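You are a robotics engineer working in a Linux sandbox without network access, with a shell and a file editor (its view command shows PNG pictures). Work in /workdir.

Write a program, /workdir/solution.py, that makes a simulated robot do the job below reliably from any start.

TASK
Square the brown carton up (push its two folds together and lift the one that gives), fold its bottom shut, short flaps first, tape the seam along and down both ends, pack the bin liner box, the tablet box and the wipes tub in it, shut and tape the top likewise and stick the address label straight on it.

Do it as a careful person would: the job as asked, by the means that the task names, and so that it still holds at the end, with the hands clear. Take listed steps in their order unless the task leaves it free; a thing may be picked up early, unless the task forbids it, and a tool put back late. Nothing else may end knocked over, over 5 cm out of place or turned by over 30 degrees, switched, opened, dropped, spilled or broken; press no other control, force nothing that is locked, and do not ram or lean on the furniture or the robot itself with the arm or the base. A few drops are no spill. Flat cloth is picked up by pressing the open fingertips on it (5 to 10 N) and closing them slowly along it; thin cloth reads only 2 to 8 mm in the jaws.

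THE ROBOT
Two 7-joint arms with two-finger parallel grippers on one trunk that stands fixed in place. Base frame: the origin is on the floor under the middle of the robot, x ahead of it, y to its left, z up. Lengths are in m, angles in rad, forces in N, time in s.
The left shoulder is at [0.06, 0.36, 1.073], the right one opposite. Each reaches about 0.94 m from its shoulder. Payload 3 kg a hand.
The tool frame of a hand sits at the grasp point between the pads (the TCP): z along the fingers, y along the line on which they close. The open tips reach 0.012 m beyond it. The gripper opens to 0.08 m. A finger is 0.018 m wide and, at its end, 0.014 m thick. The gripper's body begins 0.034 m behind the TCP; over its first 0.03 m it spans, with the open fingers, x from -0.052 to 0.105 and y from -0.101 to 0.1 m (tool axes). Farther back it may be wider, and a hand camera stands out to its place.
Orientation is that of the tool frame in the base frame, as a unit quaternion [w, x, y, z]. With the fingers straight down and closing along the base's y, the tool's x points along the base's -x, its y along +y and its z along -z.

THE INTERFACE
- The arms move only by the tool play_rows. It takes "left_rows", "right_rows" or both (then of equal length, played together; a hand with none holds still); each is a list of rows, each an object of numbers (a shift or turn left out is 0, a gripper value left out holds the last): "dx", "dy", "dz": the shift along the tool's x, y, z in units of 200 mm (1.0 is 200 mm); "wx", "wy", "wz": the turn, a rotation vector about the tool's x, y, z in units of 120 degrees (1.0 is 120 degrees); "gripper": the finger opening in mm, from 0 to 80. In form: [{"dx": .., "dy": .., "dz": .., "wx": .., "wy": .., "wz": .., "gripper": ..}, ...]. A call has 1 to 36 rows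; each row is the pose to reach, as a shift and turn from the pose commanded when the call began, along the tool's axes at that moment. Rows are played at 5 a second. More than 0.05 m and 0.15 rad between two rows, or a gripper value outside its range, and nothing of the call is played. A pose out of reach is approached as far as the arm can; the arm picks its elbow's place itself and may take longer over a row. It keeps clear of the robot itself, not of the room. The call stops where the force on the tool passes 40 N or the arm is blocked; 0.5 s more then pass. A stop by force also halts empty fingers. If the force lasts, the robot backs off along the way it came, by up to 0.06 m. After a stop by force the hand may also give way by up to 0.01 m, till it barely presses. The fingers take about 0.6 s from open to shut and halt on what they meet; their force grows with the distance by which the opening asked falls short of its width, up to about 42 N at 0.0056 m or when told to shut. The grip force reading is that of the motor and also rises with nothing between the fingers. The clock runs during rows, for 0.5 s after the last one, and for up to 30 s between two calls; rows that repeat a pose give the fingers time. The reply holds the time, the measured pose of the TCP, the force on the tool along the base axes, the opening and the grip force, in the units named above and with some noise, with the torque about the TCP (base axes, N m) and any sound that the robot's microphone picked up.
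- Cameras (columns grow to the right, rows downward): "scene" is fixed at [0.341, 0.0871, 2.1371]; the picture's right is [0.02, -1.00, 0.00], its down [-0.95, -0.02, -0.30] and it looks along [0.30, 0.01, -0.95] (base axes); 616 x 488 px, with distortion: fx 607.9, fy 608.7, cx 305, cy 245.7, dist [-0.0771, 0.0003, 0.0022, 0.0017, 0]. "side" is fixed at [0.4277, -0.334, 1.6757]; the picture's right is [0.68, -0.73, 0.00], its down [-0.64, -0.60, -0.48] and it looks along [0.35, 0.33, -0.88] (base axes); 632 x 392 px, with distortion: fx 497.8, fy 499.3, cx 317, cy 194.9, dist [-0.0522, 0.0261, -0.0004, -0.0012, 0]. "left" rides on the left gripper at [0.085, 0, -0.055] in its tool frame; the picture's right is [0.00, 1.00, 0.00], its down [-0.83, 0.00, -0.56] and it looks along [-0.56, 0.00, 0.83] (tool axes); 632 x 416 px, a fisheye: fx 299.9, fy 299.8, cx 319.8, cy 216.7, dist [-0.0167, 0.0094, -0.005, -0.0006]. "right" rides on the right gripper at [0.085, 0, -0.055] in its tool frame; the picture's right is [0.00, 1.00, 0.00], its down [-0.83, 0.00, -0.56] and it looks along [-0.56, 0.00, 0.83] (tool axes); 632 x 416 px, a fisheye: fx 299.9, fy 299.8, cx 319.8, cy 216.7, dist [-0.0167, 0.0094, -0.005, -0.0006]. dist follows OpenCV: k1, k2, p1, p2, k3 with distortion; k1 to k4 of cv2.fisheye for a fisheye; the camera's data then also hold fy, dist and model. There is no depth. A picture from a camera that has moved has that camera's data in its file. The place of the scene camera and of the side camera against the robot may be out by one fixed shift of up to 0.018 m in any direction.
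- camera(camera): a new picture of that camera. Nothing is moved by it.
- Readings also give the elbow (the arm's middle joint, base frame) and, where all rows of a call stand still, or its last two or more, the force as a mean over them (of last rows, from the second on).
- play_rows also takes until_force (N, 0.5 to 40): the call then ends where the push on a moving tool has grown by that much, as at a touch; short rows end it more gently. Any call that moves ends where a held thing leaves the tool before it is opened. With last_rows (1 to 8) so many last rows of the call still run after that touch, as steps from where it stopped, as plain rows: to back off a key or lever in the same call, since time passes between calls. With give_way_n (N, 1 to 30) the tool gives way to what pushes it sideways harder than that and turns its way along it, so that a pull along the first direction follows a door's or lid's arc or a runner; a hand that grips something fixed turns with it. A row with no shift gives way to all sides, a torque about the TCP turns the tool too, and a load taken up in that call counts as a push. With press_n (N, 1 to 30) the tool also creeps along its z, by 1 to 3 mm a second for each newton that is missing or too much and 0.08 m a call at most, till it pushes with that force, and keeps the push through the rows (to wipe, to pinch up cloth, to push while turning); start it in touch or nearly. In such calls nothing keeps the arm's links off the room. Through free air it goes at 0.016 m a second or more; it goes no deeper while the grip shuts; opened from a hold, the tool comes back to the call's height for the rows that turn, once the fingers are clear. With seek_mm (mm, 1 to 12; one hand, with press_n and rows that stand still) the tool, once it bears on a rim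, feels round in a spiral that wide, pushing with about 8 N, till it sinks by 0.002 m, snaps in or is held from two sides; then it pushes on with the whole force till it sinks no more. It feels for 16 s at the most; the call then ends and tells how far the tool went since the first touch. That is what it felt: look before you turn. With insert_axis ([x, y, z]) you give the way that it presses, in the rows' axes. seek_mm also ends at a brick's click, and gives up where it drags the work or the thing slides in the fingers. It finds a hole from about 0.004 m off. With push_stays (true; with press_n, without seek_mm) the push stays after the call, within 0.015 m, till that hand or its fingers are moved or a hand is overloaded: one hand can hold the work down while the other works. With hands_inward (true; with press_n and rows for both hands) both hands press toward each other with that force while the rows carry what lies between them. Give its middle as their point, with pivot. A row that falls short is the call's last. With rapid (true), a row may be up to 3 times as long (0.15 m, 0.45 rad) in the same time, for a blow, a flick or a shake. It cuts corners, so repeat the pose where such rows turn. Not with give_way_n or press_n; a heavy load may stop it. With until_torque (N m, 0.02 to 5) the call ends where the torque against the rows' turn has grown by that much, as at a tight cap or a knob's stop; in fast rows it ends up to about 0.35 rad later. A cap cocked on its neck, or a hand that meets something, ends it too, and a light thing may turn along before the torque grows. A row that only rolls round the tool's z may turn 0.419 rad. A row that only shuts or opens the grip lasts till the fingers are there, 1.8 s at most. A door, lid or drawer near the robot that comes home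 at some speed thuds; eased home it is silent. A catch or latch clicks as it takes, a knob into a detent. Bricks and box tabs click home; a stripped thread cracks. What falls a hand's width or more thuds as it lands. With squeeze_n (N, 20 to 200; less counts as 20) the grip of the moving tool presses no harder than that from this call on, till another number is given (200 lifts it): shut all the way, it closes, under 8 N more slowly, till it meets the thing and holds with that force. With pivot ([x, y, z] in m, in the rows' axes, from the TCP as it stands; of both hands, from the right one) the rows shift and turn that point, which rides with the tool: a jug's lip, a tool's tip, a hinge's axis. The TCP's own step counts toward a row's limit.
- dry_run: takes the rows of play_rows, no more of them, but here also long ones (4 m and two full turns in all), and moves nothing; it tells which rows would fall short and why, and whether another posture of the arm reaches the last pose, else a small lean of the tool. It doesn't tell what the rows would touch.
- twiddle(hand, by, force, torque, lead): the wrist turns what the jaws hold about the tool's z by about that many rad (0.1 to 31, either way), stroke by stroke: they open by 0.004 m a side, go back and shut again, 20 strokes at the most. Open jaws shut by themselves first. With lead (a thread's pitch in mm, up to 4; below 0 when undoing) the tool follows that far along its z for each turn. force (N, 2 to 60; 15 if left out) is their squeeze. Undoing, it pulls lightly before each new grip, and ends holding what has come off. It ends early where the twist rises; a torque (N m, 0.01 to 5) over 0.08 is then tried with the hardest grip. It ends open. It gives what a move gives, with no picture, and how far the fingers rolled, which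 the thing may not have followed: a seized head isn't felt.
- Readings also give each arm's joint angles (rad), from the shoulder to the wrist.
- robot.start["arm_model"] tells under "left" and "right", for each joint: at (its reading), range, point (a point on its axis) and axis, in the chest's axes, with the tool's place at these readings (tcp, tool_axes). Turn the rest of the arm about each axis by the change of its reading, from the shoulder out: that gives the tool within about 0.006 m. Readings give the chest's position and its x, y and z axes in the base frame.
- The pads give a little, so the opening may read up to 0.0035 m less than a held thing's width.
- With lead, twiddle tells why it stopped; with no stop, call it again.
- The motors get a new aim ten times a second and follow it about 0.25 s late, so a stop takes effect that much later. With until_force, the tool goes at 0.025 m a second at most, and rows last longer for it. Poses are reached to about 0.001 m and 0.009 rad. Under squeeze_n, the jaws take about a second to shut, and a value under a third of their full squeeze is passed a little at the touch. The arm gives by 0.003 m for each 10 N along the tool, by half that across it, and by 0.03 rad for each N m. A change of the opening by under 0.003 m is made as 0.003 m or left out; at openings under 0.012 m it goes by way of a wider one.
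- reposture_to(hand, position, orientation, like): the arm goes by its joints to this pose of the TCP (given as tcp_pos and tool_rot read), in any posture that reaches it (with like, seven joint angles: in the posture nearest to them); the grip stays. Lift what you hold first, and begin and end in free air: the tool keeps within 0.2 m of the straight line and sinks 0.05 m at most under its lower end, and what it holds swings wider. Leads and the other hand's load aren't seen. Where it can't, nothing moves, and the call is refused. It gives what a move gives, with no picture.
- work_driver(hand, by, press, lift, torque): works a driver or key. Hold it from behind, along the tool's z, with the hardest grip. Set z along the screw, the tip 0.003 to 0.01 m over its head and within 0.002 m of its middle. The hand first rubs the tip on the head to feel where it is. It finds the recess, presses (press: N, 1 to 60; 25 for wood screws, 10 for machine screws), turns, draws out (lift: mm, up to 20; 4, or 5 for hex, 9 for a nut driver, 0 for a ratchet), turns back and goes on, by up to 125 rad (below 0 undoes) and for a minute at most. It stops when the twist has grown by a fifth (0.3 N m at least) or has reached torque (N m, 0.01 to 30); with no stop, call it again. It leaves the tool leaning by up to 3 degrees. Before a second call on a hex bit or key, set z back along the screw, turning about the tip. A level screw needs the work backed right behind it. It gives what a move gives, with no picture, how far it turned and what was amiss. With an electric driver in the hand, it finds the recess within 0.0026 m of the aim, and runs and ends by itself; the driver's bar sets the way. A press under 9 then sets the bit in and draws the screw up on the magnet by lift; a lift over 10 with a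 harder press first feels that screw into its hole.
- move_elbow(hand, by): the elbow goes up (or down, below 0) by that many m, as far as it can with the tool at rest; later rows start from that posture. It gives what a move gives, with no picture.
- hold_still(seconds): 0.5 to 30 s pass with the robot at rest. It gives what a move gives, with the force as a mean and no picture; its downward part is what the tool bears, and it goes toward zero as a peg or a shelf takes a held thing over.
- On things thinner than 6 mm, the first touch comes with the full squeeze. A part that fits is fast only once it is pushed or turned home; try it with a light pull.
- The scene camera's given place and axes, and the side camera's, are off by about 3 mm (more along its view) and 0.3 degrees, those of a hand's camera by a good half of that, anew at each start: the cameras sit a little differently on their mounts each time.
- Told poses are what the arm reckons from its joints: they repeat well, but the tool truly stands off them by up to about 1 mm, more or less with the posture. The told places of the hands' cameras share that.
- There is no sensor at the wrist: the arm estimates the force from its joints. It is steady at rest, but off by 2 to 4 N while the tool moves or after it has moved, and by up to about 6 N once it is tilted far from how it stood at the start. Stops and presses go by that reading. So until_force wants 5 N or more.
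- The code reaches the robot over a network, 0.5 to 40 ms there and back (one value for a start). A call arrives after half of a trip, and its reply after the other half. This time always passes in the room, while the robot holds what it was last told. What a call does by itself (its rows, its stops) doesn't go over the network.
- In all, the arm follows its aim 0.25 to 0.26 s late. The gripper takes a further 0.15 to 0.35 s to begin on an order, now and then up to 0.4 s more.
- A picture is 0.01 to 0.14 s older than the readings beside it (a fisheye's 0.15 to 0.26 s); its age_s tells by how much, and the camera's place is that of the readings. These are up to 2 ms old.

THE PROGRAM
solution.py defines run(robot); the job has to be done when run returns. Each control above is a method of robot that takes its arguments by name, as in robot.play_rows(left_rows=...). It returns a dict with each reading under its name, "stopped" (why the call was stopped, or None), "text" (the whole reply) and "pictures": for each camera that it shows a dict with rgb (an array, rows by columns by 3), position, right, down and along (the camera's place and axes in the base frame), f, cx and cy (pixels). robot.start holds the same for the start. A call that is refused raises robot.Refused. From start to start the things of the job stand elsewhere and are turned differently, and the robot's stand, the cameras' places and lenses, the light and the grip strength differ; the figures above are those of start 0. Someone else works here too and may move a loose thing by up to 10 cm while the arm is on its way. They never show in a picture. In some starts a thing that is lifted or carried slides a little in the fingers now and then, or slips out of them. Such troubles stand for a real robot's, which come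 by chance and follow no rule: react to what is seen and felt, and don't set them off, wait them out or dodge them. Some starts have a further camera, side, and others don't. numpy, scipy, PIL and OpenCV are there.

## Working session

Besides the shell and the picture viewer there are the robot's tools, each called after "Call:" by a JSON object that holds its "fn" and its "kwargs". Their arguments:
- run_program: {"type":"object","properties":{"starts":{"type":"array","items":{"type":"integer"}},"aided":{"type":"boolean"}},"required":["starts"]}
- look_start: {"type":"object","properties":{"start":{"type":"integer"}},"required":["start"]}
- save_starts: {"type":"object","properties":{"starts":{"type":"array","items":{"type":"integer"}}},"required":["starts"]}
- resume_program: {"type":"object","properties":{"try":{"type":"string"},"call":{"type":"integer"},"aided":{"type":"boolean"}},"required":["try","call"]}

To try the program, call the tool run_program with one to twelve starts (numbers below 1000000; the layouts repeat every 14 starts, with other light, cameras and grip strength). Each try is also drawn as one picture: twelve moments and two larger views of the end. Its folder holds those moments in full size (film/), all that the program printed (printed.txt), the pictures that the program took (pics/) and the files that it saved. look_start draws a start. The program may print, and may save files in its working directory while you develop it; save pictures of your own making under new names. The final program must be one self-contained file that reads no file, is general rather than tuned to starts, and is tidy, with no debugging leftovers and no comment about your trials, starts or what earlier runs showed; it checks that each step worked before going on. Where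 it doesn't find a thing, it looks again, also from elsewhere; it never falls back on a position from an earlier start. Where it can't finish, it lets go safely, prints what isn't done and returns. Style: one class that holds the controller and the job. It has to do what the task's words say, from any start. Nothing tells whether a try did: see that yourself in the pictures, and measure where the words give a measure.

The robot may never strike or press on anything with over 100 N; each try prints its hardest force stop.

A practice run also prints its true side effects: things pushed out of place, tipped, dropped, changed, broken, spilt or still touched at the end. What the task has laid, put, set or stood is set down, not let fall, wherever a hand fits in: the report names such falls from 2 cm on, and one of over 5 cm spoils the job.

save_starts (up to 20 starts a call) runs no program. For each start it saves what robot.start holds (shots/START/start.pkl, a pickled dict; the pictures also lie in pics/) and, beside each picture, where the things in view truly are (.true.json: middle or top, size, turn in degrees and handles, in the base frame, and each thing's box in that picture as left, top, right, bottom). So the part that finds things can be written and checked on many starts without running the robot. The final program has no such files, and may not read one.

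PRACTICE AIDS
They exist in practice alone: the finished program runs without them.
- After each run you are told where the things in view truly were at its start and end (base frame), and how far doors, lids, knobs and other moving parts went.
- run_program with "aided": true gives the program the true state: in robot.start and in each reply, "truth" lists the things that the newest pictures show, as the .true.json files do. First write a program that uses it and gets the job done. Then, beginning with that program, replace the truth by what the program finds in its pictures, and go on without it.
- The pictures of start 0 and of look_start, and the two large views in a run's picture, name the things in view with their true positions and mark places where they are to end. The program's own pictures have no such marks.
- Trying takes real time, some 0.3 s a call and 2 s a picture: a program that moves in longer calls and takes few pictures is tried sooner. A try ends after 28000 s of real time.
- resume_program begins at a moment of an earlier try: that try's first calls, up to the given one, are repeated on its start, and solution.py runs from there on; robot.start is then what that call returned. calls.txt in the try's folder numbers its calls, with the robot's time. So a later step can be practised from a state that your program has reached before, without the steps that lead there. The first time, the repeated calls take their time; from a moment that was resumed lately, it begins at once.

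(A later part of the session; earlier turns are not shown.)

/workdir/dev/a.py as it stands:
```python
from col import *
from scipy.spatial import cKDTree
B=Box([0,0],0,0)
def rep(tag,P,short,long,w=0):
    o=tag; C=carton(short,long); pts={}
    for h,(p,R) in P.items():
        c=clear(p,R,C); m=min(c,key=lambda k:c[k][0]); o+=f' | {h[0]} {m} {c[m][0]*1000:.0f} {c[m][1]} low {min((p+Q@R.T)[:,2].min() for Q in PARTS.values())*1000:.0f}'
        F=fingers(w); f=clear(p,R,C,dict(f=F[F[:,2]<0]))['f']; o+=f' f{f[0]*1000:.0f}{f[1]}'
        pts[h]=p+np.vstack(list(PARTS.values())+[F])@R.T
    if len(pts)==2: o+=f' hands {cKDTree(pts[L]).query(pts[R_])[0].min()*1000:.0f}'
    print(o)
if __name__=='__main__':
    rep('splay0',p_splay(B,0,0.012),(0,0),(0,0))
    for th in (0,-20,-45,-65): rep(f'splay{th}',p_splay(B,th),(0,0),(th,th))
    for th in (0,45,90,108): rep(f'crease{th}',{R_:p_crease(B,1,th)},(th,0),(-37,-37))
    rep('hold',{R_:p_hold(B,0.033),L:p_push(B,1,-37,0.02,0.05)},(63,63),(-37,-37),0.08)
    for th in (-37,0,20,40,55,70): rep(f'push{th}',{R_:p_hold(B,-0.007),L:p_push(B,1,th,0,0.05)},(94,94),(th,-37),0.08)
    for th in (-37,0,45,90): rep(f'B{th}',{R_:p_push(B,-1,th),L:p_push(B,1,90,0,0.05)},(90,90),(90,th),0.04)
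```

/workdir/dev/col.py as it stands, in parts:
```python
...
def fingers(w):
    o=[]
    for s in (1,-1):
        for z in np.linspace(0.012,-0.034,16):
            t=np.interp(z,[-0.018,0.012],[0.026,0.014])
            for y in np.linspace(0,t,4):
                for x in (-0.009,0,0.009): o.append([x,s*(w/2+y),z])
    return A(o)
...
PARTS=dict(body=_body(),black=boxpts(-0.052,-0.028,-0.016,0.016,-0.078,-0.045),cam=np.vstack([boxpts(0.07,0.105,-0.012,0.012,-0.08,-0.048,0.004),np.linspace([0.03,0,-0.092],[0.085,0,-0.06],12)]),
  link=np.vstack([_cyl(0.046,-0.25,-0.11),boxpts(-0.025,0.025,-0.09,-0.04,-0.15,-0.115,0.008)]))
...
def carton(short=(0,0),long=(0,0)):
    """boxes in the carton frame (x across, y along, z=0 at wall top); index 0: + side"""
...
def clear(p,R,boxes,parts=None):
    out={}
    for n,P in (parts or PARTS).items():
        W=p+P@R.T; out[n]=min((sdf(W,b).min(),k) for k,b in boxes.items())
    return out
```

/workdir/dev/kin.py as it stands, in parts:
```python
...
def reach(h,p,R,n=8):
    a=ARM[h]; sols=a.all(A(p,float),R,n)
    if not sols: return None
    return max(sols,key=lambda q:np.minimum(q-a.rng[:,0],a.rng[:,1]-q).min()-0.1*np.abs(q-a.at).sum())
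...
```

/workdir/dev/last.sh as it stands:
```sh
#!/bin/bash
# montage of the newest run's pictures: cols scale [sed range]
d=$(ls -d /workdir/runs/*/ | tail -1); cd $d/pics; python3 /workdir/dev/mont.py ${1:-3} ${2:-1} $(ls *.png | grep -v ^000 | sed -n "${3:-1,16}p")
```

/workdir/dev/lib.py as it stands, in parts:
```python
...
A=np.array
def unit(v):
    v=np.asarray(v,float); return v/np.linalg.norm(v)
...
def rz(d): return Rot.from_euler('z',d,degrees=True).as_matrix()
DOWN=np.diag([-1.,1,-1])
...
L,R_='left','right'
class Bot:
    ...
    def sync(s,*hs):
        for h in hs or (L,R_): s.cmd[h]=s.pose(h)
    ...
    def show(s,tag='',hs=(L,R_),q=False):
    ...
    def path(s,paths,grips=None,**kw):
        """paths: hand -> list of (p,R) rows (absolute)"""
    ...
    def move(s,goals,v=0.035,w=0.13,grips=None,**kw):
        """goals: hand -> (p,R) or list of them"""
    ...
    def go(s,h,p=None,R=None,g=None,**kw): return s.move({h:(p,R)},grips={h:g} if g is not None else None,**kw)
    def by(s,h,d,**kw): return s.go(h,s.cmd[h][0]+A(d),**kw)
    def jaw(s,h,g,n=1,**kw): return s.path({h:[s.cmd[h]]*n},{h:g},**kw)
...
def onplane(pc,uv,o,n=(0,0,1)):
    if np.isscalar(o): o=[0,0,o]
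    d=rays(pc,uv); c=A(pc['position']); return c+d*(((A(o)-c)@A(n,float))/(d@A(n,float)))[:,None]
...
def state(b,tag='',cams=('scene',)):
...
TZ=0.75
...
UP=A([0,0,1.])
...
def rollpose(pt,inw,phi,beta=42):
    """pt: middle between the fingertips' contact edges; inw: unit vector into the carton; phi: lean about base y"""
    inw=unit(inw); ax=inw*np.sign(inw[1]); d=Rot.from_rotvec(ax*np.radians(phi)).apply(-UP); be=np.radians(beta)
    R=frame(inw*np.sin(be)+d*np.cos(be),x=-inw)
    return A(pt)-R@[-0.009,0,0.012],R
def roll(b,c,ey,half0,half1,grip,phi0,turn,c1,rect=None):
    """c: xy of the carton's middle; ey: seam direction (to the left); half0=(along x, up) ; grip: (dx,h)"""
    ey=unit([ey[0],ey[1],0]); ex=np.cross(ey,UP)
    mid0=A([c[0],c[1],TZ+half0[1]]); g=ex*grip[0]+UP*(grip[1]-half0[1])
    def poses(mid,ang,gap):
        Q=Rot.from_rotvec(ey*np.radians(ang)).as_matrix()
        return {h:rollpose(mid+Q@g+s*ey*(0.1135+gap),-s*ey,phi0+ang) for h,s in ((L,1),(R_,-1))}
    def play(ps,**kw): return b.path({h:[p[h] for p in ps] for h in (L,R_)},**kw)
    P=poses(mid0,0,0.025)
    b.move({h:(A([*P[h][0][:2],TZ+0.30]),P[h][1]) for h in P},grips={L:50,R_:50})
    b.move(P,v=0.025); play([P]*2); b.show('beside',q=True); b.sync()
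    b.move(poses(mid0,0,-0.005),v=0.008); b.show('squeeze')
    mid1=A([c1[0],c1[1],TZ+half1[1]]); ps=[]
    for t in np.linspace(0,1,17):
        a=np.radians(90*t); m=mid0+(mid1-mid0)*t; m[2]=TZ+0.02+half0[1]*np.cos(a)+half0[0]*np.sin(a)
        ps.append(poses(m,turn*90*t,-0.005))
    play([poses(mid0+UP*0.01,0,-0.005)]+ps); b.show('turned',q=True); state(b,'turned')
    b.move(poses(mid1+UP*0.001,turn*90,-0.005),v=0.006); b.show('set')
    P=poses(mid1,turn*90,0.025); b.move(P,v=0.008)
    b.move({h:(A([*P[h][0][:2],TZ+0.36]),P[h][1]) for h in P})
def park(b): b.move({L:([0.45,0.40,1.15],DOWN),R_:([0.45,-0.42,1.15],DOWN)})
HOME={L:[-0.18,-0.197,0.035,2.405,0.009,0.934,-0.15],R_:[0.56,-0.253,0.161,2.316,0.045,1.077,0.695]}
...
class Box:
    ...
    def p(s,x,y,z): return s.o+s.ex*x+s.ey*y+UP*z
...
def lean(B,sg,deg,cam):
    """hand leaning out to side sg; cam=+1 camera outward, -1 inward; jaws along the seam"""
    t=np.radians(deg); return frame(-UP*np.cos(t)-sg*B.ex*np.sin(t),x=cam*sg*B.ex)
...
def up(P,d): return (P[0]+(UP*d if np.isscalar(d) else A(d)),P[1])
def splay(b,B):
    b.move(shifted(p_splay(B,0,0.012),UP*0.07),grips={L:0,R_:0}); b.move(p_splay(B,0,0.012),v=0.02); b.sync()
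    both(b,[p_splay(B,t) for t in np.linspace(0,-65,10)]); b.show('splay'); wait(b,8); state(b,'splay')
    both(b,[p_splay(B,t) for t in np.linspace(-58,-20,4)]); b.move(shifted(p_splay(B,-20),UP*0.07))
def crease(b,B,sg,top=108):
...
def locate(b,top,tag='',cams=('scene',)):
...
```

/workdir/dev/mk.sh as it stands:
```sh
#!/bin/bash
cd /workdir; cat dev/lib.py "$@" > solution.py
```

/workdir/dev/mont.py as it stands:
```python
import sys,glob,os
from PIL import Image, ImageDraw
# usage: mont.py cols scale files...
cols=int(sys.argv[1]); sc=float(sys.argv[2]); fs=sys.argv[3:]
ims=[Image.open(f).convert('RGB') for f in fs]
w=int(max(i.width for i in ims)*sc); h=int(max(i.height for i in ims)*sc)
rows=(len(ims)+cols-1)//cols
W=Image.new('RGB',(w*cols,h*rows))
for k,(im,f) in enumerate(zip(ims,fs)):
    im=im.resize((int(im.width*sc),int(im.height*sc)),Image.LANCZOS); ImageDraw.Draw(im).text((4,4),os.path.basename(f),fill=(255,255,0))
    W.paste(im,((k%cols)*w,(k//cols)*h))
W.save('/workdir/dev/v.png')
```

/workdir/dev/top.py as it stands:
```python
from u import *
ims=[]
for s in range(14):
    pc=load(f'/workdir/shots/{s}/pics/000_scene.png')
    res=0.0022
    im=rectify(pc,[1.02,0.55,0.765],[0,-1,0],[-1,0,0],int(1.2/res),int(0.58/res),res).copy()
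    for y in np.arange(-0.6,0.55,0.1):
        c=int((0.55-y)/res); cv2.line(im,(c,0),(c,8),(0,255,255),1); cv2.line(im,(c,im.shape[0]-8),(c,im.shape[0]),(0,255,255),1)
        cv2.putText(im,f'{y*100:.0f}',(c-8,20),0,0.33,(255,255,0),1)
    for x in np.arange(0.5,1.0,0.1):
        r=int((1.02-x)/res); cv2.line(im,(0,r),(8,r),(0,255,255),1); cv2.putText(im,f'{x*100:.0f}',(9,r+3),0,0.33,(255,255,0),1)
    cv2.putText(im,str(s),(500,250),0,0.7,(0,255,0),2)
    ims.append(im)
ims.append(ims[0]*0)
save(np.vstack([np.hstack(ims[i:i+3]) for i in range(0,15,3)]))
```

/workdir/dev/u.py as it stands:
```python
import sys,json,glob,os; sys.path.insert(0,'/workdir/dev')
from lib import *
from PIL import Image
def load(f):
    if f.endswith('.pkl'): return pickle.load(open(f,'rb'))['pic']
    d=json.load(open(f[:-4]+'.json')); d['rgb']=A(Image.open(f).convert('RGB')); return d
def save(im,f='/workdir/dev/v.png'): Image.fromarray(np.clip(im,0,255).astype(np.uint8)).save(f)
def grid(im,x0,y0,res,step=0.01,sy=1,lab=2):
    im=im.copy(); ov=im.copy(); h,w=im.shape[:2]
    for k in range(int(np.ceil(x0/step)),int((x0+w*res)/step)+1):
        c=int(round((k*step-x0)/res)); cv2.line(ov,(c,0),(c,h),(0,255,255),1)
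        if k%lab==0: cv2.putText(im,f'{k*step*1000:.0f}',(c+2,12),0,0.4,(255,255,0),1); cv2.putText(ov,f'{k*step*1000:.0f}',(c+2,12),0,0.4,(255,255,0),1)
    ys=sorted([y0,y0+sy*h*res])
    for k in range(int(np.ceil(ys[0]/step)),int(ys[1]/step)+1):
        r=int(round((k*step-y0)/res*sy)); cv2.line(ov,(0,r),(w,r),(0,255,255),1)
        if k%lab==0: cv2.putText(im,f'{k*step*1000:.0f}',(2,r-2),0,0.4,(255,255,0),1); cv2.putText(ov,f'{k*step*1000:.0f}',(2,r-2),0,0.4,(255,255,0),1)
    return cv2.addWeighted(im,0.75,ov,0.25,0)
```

View /workdir/dev/v.png

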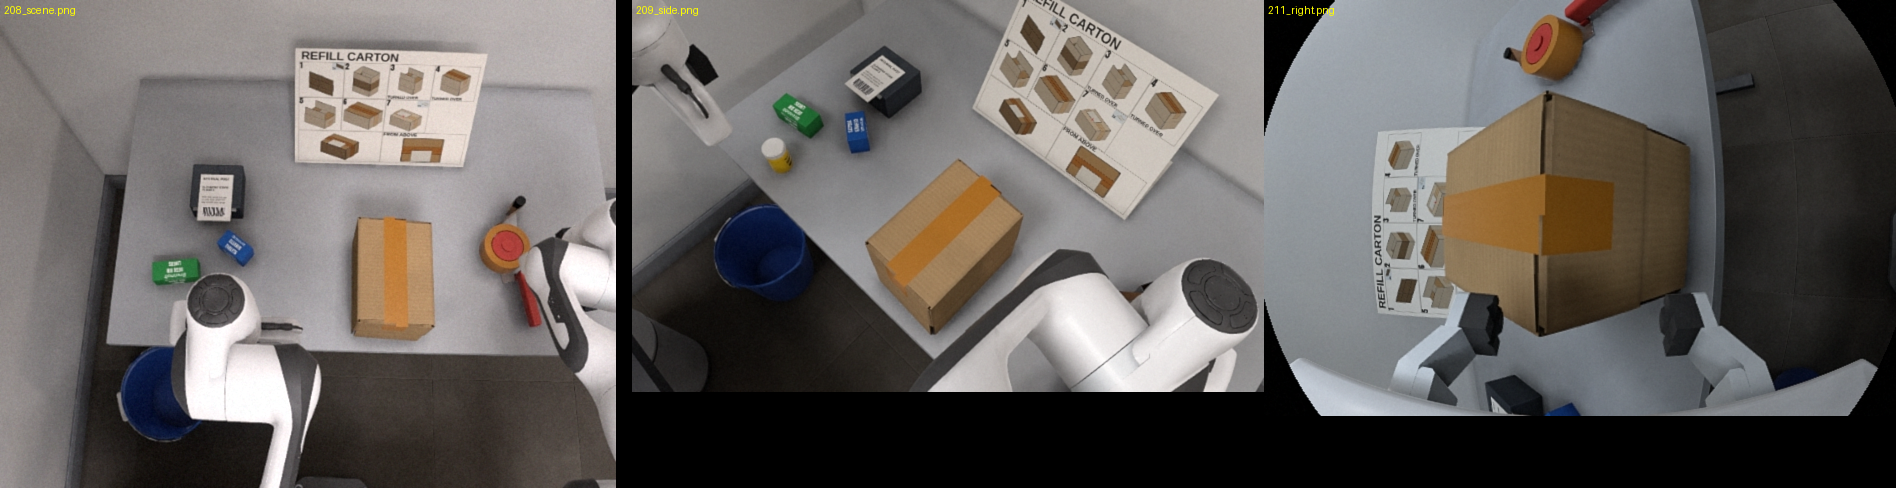

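```bash
cd /workdir/dev
python3 - <<'E'
s=open('lib.py').read()
i=s.index('def roll(b'); j=s.index('def park')
s=s[:i]+'''def roll(b,c,ey,half0,grip,phi0,turn,c1,hw=0.1135,beta=42,leave=True,come=True):
    """c: xy of the bounding box's middle; ey: roll axis (to the left); half0=(along x, up) ; grip: (dx,h)"""
    ey=unit([ey[0],ey[1],0]); ex=np.cross(ey,UP)
    mid0=A([c[0],c[1],TZ+half0[1]]); g=ex*grip[0]+UP*(grip[1]-half0[1])
    def poses(mid,ang,gap):
        Q=Rot.from_rotvec(ey*np.radians(ang)).as_matrix()
        return {h:rollpose(mid+Q@g+s*ey*(hw+gap),-s*ey,phi0+ang,beta) for h,s in ((L,1),(R_,-1))}
    def play(ps,**kw): return b.path({h:[p[h] for p in ps] for h in (L,R_)},**kw)
    P=poses(mid0,0,0.025)
    if come: b.move({h:(A([*P[h][0][:2],TZ+0.30]),P[h][1]) for h in P},grips={L:50,R_:50})
    b.move(P,v=0.025); play([P]*2); b.show('beside',q=True); b.sync()
    b.move(poses(mid0,0,-0.005),v=0.008); b.show('squeeze')
    mid1=A([c1[0],c1[1],TZ+half0[0]]); ps=[]
    for t in np.linspace(0,1,17):
        a=np.radians(90*t); m=mid0+(mid1-mid0)*t; m[2]=TZ+0.02+half0[1]*np.cos(a)+half0[0]*np.sin(a)
        ps.append(poses(m,turn*90*t,-0.005))
    play([poses(mid0+UP*0.01,0,-0.005)]+ps); b.show('turned',q=True); state(b,'turned')
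    b.move(poses(mid1+UP*0.001,turn*90,-0.005),v=0.006); b.show('set')
    P=poses(mid1,turn*90,0.025); b.move(P,v=0.008)
    if leave: b.move({h:(A([*P[h][0][:2],TZ+0.36]),P[h][1]) for h in P})
'''+s[j:]
open('lib.py','w').write(s)
E
cat > e1.py <<'E'
def run(robot):
    b=Bot(robot)
    roll(b,[0.682,-0.09],[0,1],(0.1135,0.089),(0,0.125),55,-1,[0.66,-0.08],0.0785,46,leave=False); T=state(b,'lying',('scene','side'))
    roll(b,[0.66,-0.08],[0,1],(0.089,0.1135),(-0.021,0.1135),55,-1,[0.665,-0.08],0.0785,46,come=False); park(b); T=state(b,'upright',('scene','side'))
E
./mk.sh dev/e1.py; tail -1 ../runs/034_start0/calls.txt; cat > t.py <<'E'
from kin import *
for h,s in ((L,1),(R_,-1)):
  for x,z,phi in ((0.682,0.875,55),(0.682,1.05,55),(0.64,0.92,10),(0.624,0.8635,-35),(0.639,0.8635,55),(0.665,0.818,-35),(0.665,1.11,-35)):
    P=rollpose([x,-0.085+s*0.0785,z],[0,-s,0],phi,46); print(h,phi,reach(h,*P))
E
python3 t.py
```

```text
166 305.8 s play_rows
left 55 [ 0.0965  1.1639  0.3085  0.9681  0.7522  1.5934 -1.0504]
left 55 [ 0.106   0.9109  0.2613  0.9862  0.8578  1.7411 -0.8831]
left 10 [ 0.1715  0.557   0.2628  1.8035  0.9476  0.8491 -1.7851]
left -35 [-0.1874  0.8681  0.5532  2.0502 -0.9068 -0.459  -0.8102]
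left 55 [ 0.0969  0.9997  0.2769  1.2846  0.8125  1.4857 -1.1682]
left -35 [-0.1497  1.0549  0.4985  1.782  -1.1562 -0.4192 -0.6166]
left -35 [ 0.5218  0.1918 -0.0155  1.9381  1.3214  0.4684 -2.4037]
right 55 [ 0.1065  1.0422 -0.1408  1.1188  0.9531  1.8583 -1.3184]
right 55 [ 0.0589  0.8004 -0.0869  1.1164  0.9553  2.0017 -1.1148]
right 10 [ 0.4142  0.4659 -0.3436  1.9244  1.0915  1.1883 -2.0597]
right -35 [ 2.1529 -1.1218 -2.1415  2.2783 -0.9604 -0.1239 -1.3129]
right 55 [ 0.1668  0.909  -0.1863  1.3921  0.9547  1.7828 -1.4325]
right -35 [ 2.2653 -1.1929 -2.0337  2.1821  0.3082 -0.1077 -2.5026]
right -35 [ 0.9165  0.045  -0.7444  2.1141  1.3046  0.7495 -2.5737]
```

Call:
{"fn": "resume_program", "kwargs": {"try": "034_start0", "call": 166, "aided": true}}

```text
start 0: the program ran to its end; ended at 339 s after 21 calls; force stops 0; side effects: none; picture: runs/035_start0/film.png
truly, at the start (base frame, m): brown carton middle [0.74, 0.025, 0.752], turned -90.0 degrees; bin liner box middle [0.708, 0.396, 0.772], turned 97.0 degrees; brown carton inside top [0.695, 0.025, 0.828], turned -90.0 degrees; tablet box middle [0.768, 0.261, 0.775], turned -127.0 degrees; wipes tub middle [0.607, 0.333, 0.785], turned 42.0 degrees; address label middle [0.875, 0.31, 0.825], turned -90.0 degrees; brown carton back bottom flap middle [0.651, -0.125, 0.761], turned to 0.0 degrees (shut 90.0, open 0.0); brown carton front bottom flap middle [0.651, 0.025, 0.752], turned to 0.0 degrees (shut 90.0, open 0.0); brown carton left bottom flap middle [0.655, 0.06, 0.758], turned to 0.0 degrees (shut 90.0, open 0.0)
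truly, at the end (base frame, m): brown carton middle [0.667, -0.157, 0.802], turned 179.0 degrees; bin liner box middle [0.708, 0.396, 0.772], turned 97.0 degrees; brown carton inside top [0.668, -0.08, 0.758], turned 179.0 degrees; tablet box middle [0.768, 0.261, 0.775], turned -127.0 degrees; wipes tub middle [0.607, 0.333, 0.785], turned 42.0 degrees; address label middle [0.875, 0.31, 0.825], turned -90.0 degrees; brown carton front top flap middle [0.667, -0.156, 0.891], turned to 0.9 degrees (shut 90.0, open 0.0); brown carton right top flap middle [0.554, -0.078, 0.887], turned to 1.1 degrees (shut 90.0, open 0.0)
truly, parts that move: brown carton back bottom flap turns from 90 (shut) to 0 (open) degrees: 0 at the start, 0 to 90.3 on the way, 90.2 at the end; brown carton front bottom flap turns from 90 (shut) to 0 (open) degrees: 0 at the start, 0 to 90.3 on the way, 90.3 at the end; brown carton left bottom flap turns from 90 (shut) to 0 (open) degrees: 0 at the start, 0 to 90 on the way, 89.9 at the end; brown carton back wall turns from 90 (shut) to 0 (open) degrees: 92.5 at the start, 92.5 to 92.5 on the way, 92.5 at the end; brown carton right bottom flap turns from 90 (shut) to 0 (open) degrees: 90 at the start, 89.9 to 90 on the way, 89.9 at the end; brown carton left wall turns from 90 (shut) to 0 (open) degrees: 87.5 at the start, 87.5 to 87.5 on the way, 87.5 at the end; brown carton right wall turns from 90 (shut) to 0 (open) degrees: 87.5 at the start, 87.5 to 87.5 on the way, 87.5 at the end; brown carton back top flap turns from 90 (shut) to 0 (open) degrees: 0.2 at the start, 0.2 to 0.5 on the way, 0.5 at the end
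beside t=312 |l [683 28 876] e[-0.1 -0.4 0.3] F[-1.4 1.4 -0.2] w50.3 T[0.05 0.02 0.10] q[-0.21 1.30 0.85 1.05 0.25 1.47 -0.89] |r [684 -208 877] e[0.1 0.6 1.2] F[-1.5 -1.0 -0.6] w50.0 T[0.03 -0.23 0.10] q[0.33 1.14 -0.62 1.08 1.28 2.08 -1.42]
squeeze t=313 |l [685 3 876] e[1.7 4.6 0.2] F[-1.9 13.3 1.9] w50.5 |r [684 -184 876] e[0.9 -5.4 -0.4] F[-1.2 -12.1 -0.9] w50.0
turned t=318 |l [624 13 885] e[1.3 4.8 -0.2] F[0.4 8.4 1.1] w50.5 T[0.30 0.18 -0.10] q[-0.48 0.98 1.00 2.20 -0.12 -0.33 -1.72] |r [624 -174 884] e[0.8 -5.1 -0.6] F[-2.3 -8.0 -1.1] w50.0 T[0.05 -0.25 -0.19] q[0.96 0.48 -0.78 2.25 1.96 0.94 -3.15]
   front [0.623, -0.157, 0.879] 3.0 t90 lW=87.5 bW=92.5 lB=90.0 rB=90.0 fB=90.3 bB=90.3 rT=1.1 fT=0.9 
set t=319 |l [624 14 866] e[1.5 5.3 0.4] F[-0.2 9.5 2.1] w50.3 |r [624 -173 867] e[0.8 -4.8 1.4] F[-2.5 -10.0 4.2] w49.8
   front [0.622, -0.157, 0.864] 89.0 t92 lW=87.5 bW=92.5 lB=90.0 rB=90.0 fB=90.3 bB=90.3 lT=1.0 rT=1.1 fT=0.9 
beside t=324 |l [640 38 865] e[-0.4 0.1 0.0] F[-1.0 1.5 1.5] w50.3 T[0.14 0.01 0.01] q[-0.35 1.20 0.88 1.37 0.24 1.33 -0.94] |r [640 -199 864] e[-0.0 -0.5 -0.2] F[-1.1 -0.9 -1.3] w50.0 T[0.20 -0.26 0.01] q[0.44 1.03 -0.65 1.36 1.23 2.01 -1.54]
squeeze t=326 |l [642 13 866] e[1.8 4.8 1.3] F[-4.0 13.6 3.5] w50.9 |r [642 -175 865] e[2.0 -6.2 0.0] F[0.4 -14.0 -0.2] w50.0
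turned t=330 |l [665 13 838] e[1.0 4.4 -1.0] F[-0.5 10.1 2.8] w50.7 T[0.47 0.43 -0.49] q[-0.41 1.13 0.93 2.02 -0.17 -0.27 -1.77] |r [665 -174 839] e[0.8 -5.7 -0.2] F[-1.5 -9.3 0.2] w50.0 T[0.05 -0.43 -0.16] q[0.83 0.67 -0.68 2.08 2.01 1.00 -3.15]
   front [0.667, -0.158, 0.822] 179.0 t92 lW=87.5 bW=92.5 lB=90.0 rB=90.0 fB=90.3 bB=90.2 rT=1.1 fT=0.9 
set t=331 |l [665 12 822] e[1.0 3.8 1.6] F[-1.3 9.3 4.3] w50.3 |r [665 -175 821] e[0.9 -6.3 0.3] F[-1.7 -9.6 2.3] w50.0
   front [0.667, -0.157, 0.802] 179.0 t90 rT=1.1 fT=0.9
```

```bash
cd /workdir; dev/last.sh 3 0.8 1,6
```

```text
(no output)
```

View /workdir/dev/v.png

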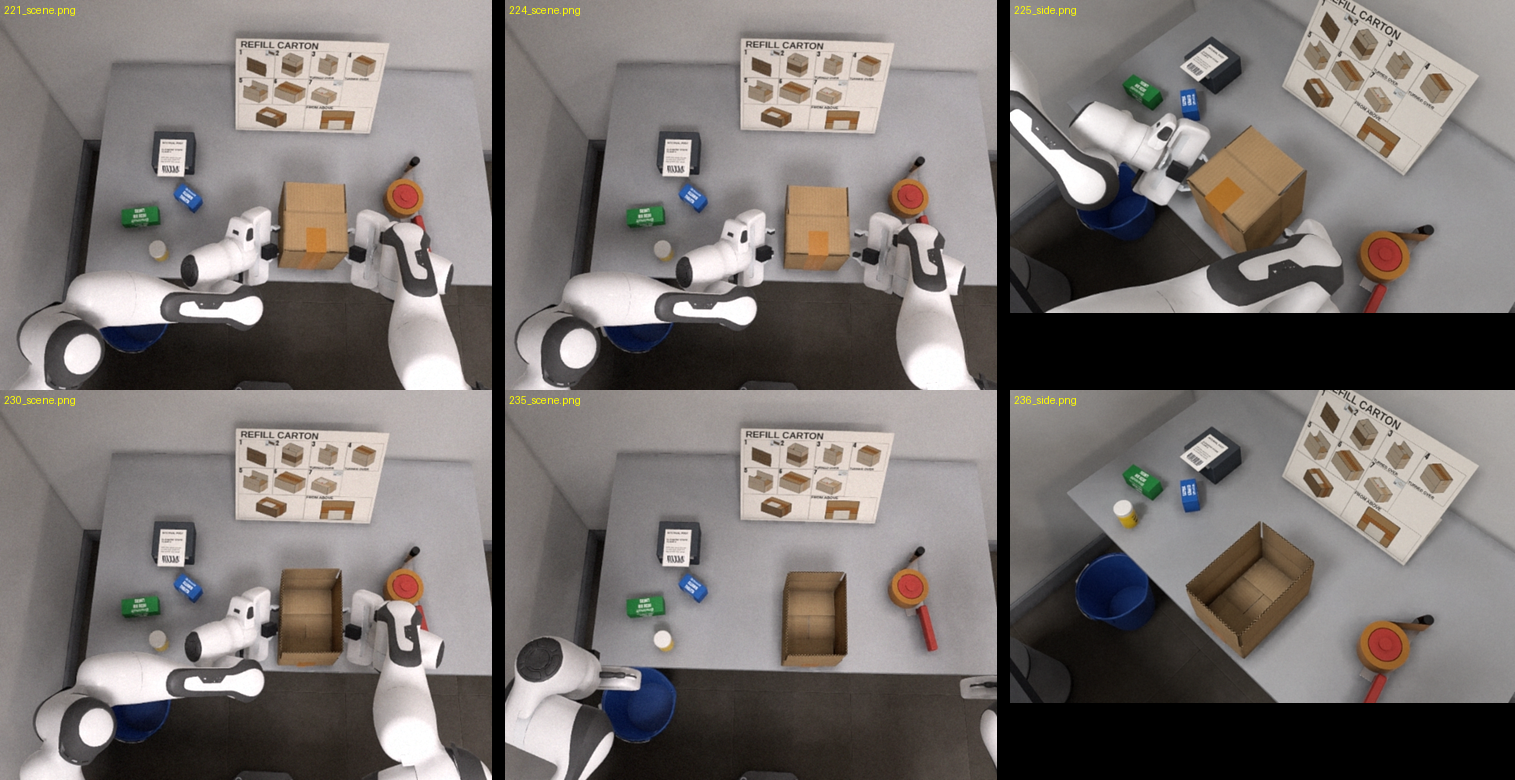

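```bash
cd /workdir/dev
cat >> lib.py <<'E'
def p_item(B,lat,along,h,lam,gam=0,half=0.0225,lift=0,depth=0.007,floor=-0.095):
    """TCP pose that rests an item's lowest edge on the floor; along = where the item's middle ends"""
    Q=Rot.from_rotvec(B.ex*np.radians(gam)).as_matrix()
    edge=B.p(lat,along-half,floor+lift)
    return edge+Q@(B.ey*half+UP*(h-depth)),Q@lean(B,1,lam,-1)
E
cat > t.py <<'E'
from a import *
def rep2(tag,P,w,long=(-35,-35)):
    C=carton((0,0),long); c=clear(*P,C,{**PARTS,'f':fingers(w)})
    print(tag,' '.join(f'{k}:{v[0]*1000:.0f}{v[1]}' for k,v in c.items()),'low',round(min((P[0]+Q@P[1].T)[:,2].min() for Q in PARTS.values())*1000))
for gam in (25,30,35):
  for al in (0.05,0.056,0.062,0.068):
    rep2(f'liner g{gam} a{al}',p_item(B,-0.008,al,0.045,22,gam),0.055)
for lam in (20,25,30):
  for lat in (-0.012,-0.02,-0.028):
    rep2(f'tablet l{lam} {lat}',p_item(B,lat,-0.002,0.05,lam,0,0.021,floor=-0.099),0.055)
for lam in (-10,0,10):
  for lat in (0.035,0.045):
    rep2(f'tub l{lam} {lat}',p_item(B,lat,-0.002,0.071,lam,0,0.024,floor=-0.099),0.06)
print(p_item(B,-0.008,0.06,0.045,22,30))
E
python3 t.py
```

```text
liner g25 a0.05 body:-2S0 black:6wl0 cam:1L1 link:-1S1 f:34ws0 low -72
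liner g25 a0.056 body:-2S0 black:6wl0 cam:1L1 link:4S1 f:28ws0 low -72
liner g25 a0.062 body:-2S0 black:6wl0 cam:1L1 link:10S1 f:22ws0 low -72
liner g25 a0.068 body:-2S0 black:6wl0 cam:1L1 link:12L0 f:16ws0 low -72
liner g30 a0.05 body:-2ws1 black:6wl0 cam:-1L1 link:-2S1 f:39ws0 low -81
liner g30 a0.056 body:0S0 black:6wl0 cam:-1L1 link:-2S1 f:33ws0 low -81
liner g30 a0.062 body:-2S0 black:6wl0 cam:-1L1 link:-1S1 f:27ws0 low -81
liner g30 a0.068 body:-2S0 black:6wl0 cam:-1L1 link:4S1 f:21ws0 low -81
liner g35 a0.05 body:-2ws1 black:6wl0 cam:-2L1 link:-2S1 f:44ws0 low -90
liner g35 a0.056 body:-2ws1 black:6wl0 cam:-2L1 link:-2S1 f:38ws0 low -90
liner g35 a0.062 body:1ws1 black:6wl0 cam:-2L1 link:-2S1 f:32ws0 low -90
liner g35 a0.068 body:-1S0 black:6wl0 cam:-2L1 link:-1S1 f:26ws0 low -90
tablet l20 -0.012 body:7S1 black:11wl0 cam:-2L1 link:18S1 f:50wl1 low -31
tablet l20 -0.02 body:7S1 black:19wl0 cam:-2L1 link:18S1 f:42wl1 low -31
tablet l20 -0.028 body:7S1 black:27wl0 cam:-2L1 link:18S1 f:34wl1 low -31
tablet l25 -0.012 body:7S1 black:7wl0 cam:8L1 link:13L0 f:50wl1 low -37
tablet l25 -0.02 body:7S1 black:15wl0 cam:2L1 link:18S1 f:42wl1 low -37
tablet l25 -0.028 body:7S1 black:23wl0 cam:-1L1 link:18S1 f:34wl1 low -37
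tablet l30 -0.012 body:7S1 black:3wl0 cam:18L1 link:3L0 f:49wl1 low -43
tablet l30 -0.02 body:7S1 black:11wl0 cam:12L1 link:9L0 f:41wl1 low -43
tablet l30 -0.028 body:7S1 black:19wl0 cam:5L1 link:16L0 f:33wl1 low -43
tub l-10 0.035 body:7S1 black:7L0 cam:-2wl1 link:18S1 f:29wl0 low -6
tub l-10 0.045 body:7S1 black:-1L0 cam:7wl1 link:18S1 f:19wl0 low -6
tub l0 0.035 body:7S1 black:-2L0 cam:11L1 link:20S1 f:31wl0 low -1
tub l0 0.045 body:7S1 black:-2L0 cam:19L1 link:20S1 f:21wl0 low -1
tub l10 0.035 body:7S1 black:-2L0 cam:29L1 link:17L0 f:25wl0 low -5
tub l10 0.045 body:1L0 black:-1L0 cam:38L1 link:9L0 f:15wl0 low -5
(array([-0.008 ,  0.038 , -0.0508]), array([[-0.9272,  0.    , -0.3746],
       [-0.1873,  0.866 ,  0.4636],
       [ 0.3244,  0.5   , -0.803 ]]))
```

```bash
cd /workdir/dev; cat > t.py <<'E'
from a import *
def gaps(P,lo=-0.2):
    W=P[0]+np.vstack([Q for k,Q in PARTS.items()])@P[1].T
    m=(W[:,2]<0.072)&(abs(W[:,0])<0.075)
    return 0.11-W[m,1].max(),0.11+W[m,1].min()
for lam in (22,27):
  for gam in (0,5,10,14,18,22,25):
    P=p_item(B,-0.012,0,0.045,lam,gam); a,c=gaps(P)
    worst=min(sum(gaps((P[0]+UP*dz,P[1]))) for dz in np.linspace(0,0.1,21))
    C=carton((0,0),(-35,-35)); cl=clear(P[0]+B.ey*(a-c)/2,P[1],C)
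    print(lam,gam,'along',round((a-c)/2*1000),'+-',round((a+c)/2*1000,1),'worst',round(worst*500,1),' '.join(f'{k}:{v[0]*1000:.0f}{v[1]}' for k,v in cl.items()))
E
python3 t.py
```

```text
22 0 along 0 +- 9.0 worst 9.0 body:9S0 black:10wl0 cam:2L1 link:18L0
22 5 along 9 +- 5.7 worst 5.7 body:6S1 black:10wl0 cam:2L1 link:14S1
22 10 along 18 +- 3.2 worst 3.2 body:3S1 black:10wl0 cam:2L1 link:8S1
22 14 along 26 +- 1.7 worst 1.7 body:2S1 black:10wl0 cam:1L1 link:3S1
22 18 along 34 +- -0.1 worst -0.1 body:-0S0 black:10wl0 cam:0L1 link:-0S1
22 22 along 43 +- -1.9 worst -1.9 body:-2S0 black:10wl0 cam:-1L1 link:-2S1
22 25 along 50 +- -2.9 worst -2.9 body:-2S0 black:10wl0 cam:-1L1 link:-2S1
27 0 along 0 +- 9.0 worst 9.0 body:9S0 black:5wl0 cam:12L1 link:8L0
27 5 along 9 +- 5.6 worst 5.6 body:6S1 black:5wl0 cam:12L1 link:9L0
27 10 along 18 +- 3.0 worst 3.0 body:3S1 black:5wl0 cam:12L1 link:7S1
27 14 along 25 +- 1.5 worst 1.5 body:2S1 black:5wl0 cam:11L1 link:3S1
27 18 along 33 +- -0.0 worst -0.0 body:-0S0 black:5wl0 cam:10L1 link:-0S1
27 22 along 42 +- -1.8 worst -1.8 body:-2S0 black:5wl0 cam:9L1 link:-2S1
27 25 along 48 +- -2.8 worst -2.8 body:-1S0 black:5wl0 cam:7L1 link:-1S1
```

```bash
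cd /workdir/dev; cat > t.py <<'E'
from a import *
def rep2(tag,P,w,long=(-44,-44)):
    C=carton((0,0),long); c=clear(*P,C,{**PARTS,'f':fingers(w)})
    print(tag,' '.join(f'{k}:{v[0]*1000:.0f}{v[1]}' for k,v in c.items()),'low',round(min((P[0]+Q@P[1].T)[:,2].min() for Q in PARTS.values())*1000))
rep2('liner',p_item(B,-0.012,0.053,0.045,24,27),0.055)
for lam in (24,28): rep2(f'tablet l{lam}',p_item(B,-0.028,-0.013,0.05,lam,-7,-0.021,floor=-0.099),0.055)
for lam in (-5,0,5):
  for lat in (0.036,0.042):
    rep2(f'tub l{lam} {lat}',p_item(B,lat,-0.0,0.071,lam,0,0.024,floor=-0.099),0.06)
E
python3 t.py; cat >> lib.py <<'E'
def pick(b,c,yaw,h,lam,depth=0.007):
    """yaw: direction of the camera side"""
    R=lean(Box([0,0],yaw+180,0),1,lam,-1); p=A([c[0],c[1],TZ+h-depth])
    b.move({L:[(p+UP*0.16,R),(p+UP*0.04,R)]},grips={L:75}); b.sync(L); b.go(L,p,R,v=0.012); b.jaw(L,0,squeeze_n=20); b.show('grip',[L],q=True); b.by(L,UP*0.24,v=0.025)
def place(b,B,lat,along,h,lam,gam,half,floor,w):
    def P(t,lift): 
        return p_item(B,lat,along*t,h,lam,gam*t,half,lift,floor=floor)
    b.move({L:[P(0,0.20)]}); b.sync(L); b.move({L:P(0,0.06)},v=0.015); b.show('in',[L],q=True)
    b.path({L:[P(t,0.06-0.05*t) for t in np.linspace(0,1,9)[1:]]}); b.show('tilted',[L],q=True)
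    b.move({L:P(1,0.001)},v=0.004); b.show('set',[L]); state(b,'set',('scene',))
    b.jaw(L,w*1000+12)
    b.path({L:[P(1,0.012),P(1,0.025)]+[P(t,0.09-0.065*t) for t in np.linspace(1,0,7)[1:]]}); b.move({L:P(0,0.21)},v=0.03); b.show('out',[L])
    T=state(b,'placed',('left',)); print([(n,t['centre'],t['yaw'],t['tilt']) for n,t in T.items() if n.endswith(('box','tub')) and t['centre'][1]<0.1])
E
sed -i 's/np.linspace(0,-65,10)/np.linspace(0,-77,12)/; s/np.linspace(-58,-20,4)/np.linspace(-68,-28,4)/; s/p_splay(B,-20),UP/p_splay(B,-28),UP/' lib.py
cat > e1.py <<'E'
def run(robot):
    b=Bot(robot); B=Box([0.665,-0.080],89.5,0.8525)
    splay(b,B); b.go(R_,[0.5,-0.40,1.1],DOWN); b.go(L,[0.55,0.25,1.1],rz(90)@DOWN); B=locate(b,0.8525); B=Box(B.o,89.5,0.8525)
    pick(b,[0.708,0.396],97-180,0.045,24); place(b,B,-0.012,0.053,0.045,24,27,0.0225,-0.095,0.045)
    pick(b,[0.768,0.261],-127,0.05,28); place(b,B,-0.028,-0.013,0.05,28,-7,-0.021,-0.099,0.042)
    pick(b,[0.607,0.333],-90,0.071,0); place(b,B,0.039,0,0.071,0,0,0.024,-0.099,0.048)
E
./mk.sh dev/e1.py; tail -1 ../runs/035_start0/calls.txt
```

```text
liner body:-2S0 black:8wl0 cam:4L1 link:-1S1 f:33ws0 low -77
tablet l24 body:4S0 black:24wl0 cam:-0L1 link:25S1 f:34wl1 low -44
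tablet l28 body:4S0 black:20wl0 cam:8L1 link:22L0 f:33wl1 low -46
tub l-5 0.036 body:9S0 black:3L0 cam:4L1 link:21S1 f:29wl0 low -3
tub l-5 0.042 body:9S0 black:-1L0 cam:9wl1 link:21S1 f:23wl0 low -3
tub l0 0.036 body:9S0 black:-1L0 cam:13L1 link:22S1 f:30wl0 low -1
tub l0 0.042 body:9S0 black:-1L0 cam:17L1 link:22S1 f:24wl0 low -1
tub l5 0.036 body:9S0 black:-1L0 cam:22L1 link:21S1 f:27wl0 low -3
tub l5 0.042 body:7wl0 black:-2L0 cam:27L1 link:21S1 f:21wl0 low -3
187 338.7 s camera
```

```bash
cd /workdir/dev; cat > t.py <<'E'
from u import *
pc=load('/workdir/shots/0/pics/000_scene.png')
print(onplane(pc,[[108,345],[141,80],[590,92]],0.75)); print(onplane(pc,[[112,182],[80,400],[117,190]],0.0))
import json
for s in range(14):
    T={}
    for f in glob.glob(f'/workdir/shots/{s}/pics/*.true.json'):
        d=json.load(open(f)); 
        for x in (d if isinstance(d,list) else d.get('things',d)): T[x['name']]=x
    print(s,' '.join(f"{n.split()[-2][:3]}{T[n]['centre'][:2]}{T[n]['yaw']:.0f}" for n in ('brown carton','bin liner box','tablet box','wipes tub','address label','red tape gun') if n in T))
E
python3 t.py; python3 top.py
```

```text
[[ 0.5284  0.5445  0.75  ]
 [ 1.2284  0.5428  0.75  ]
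 [ 1.2232 -0.6519  0.75  ]]
[[1.2536 0.8513 0.    ]
 [0.4367 0.8698 0.    ]
 [1.2207 0.8276 0.    ]]
0 bro[0.74, 0.025]-90 lin[0.708, 0.396]97 tab[0.768, 0.261]-127 wip[0.607, 0.333]42 add[0.875, 0.31]-90
1 bro[0.74, 0.025]-90 lin[0.655, 0.329]119 tab[0.798, 0.194]-126 wip[0.719, 0.227]177 add[0.875, 0.31]-90
2 bro[0.668, -0.035]-60 lin[0.729, 0.339]157 tab[0.764, 0.22]-75 wip[0.843, 0.211]99 add[0.853, 0.32]-87
3 bro[0.652, -0.002]74 lin[0.676, 0.429]-156 tab[0.818, 0.35]46 wip[0.628, 0.339]-97 add[0.928, 0.32]-101
4 bro[0.739, 0.019]-110 lin[0.675, 0.335]75 tab[0.761, 0.21]-21 wip[0.634, 0.221]-86 add[0.88, 0.338]-78
5 bro[0.705, 0.005]-93 lin[0.695, 0.293]153 tab[0.928, 0.144]61 wip[0.607, 0.204]-92 add[0.857, 0.331]-60 tap[0.758, -0.416]24
6 bro[0.646, 0.101]-79 lin[0.702, 0.341]162 tab[0.812, 0.156]-143 wip[0.591, 0.268]-71 add[0.831, 0.295]-81
7 lin[0.742, 0.263]-175 tab[0.892, 0.251]127 wip[0.637, 0.224]139 add[0.775, 0.393]-63 tap[0.809, -0.4]21
8 bro[0.653, 0.035]-91 lin[0.627, 0.339]-10 tab[0.71, 0.445]-8 wip[0.618, 0.255]-163 add[0.791, 0.294]-88
9 bro[0.732, -0.021]-92 lin[0.76, 0.286]-50 tab[0.76, 0.159]72 wip[0.586, 0.172]-101 add[0.935, 0.221]-111
10 bro[0.668, -0.026]-93 lin[0.742, 0.334]-53 tab[0.717, 0.171]-47 wip[0.622, 0.192]-139 add[0.851, 0.253]-91
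11 bro[0.683, 0.018]-90 lin[0.695, 0.217]-25 tab[0.757, 0.425]-90 wip[0.592, 0.198]127 add[0.875, 0.31]-90
12 lin[0.84, 0.412]-102 tab[0.767, 0.232]-97 wip[0.628, 0.227]-112 add[0.917, 0.241]-97
13 bro[0.711, -0.105]-83 lin[0.743, 0.15]139 tab[0.583, 0.156]70 wip[0.654, 0.302]-14 add[0.953, 0.193]-68
```

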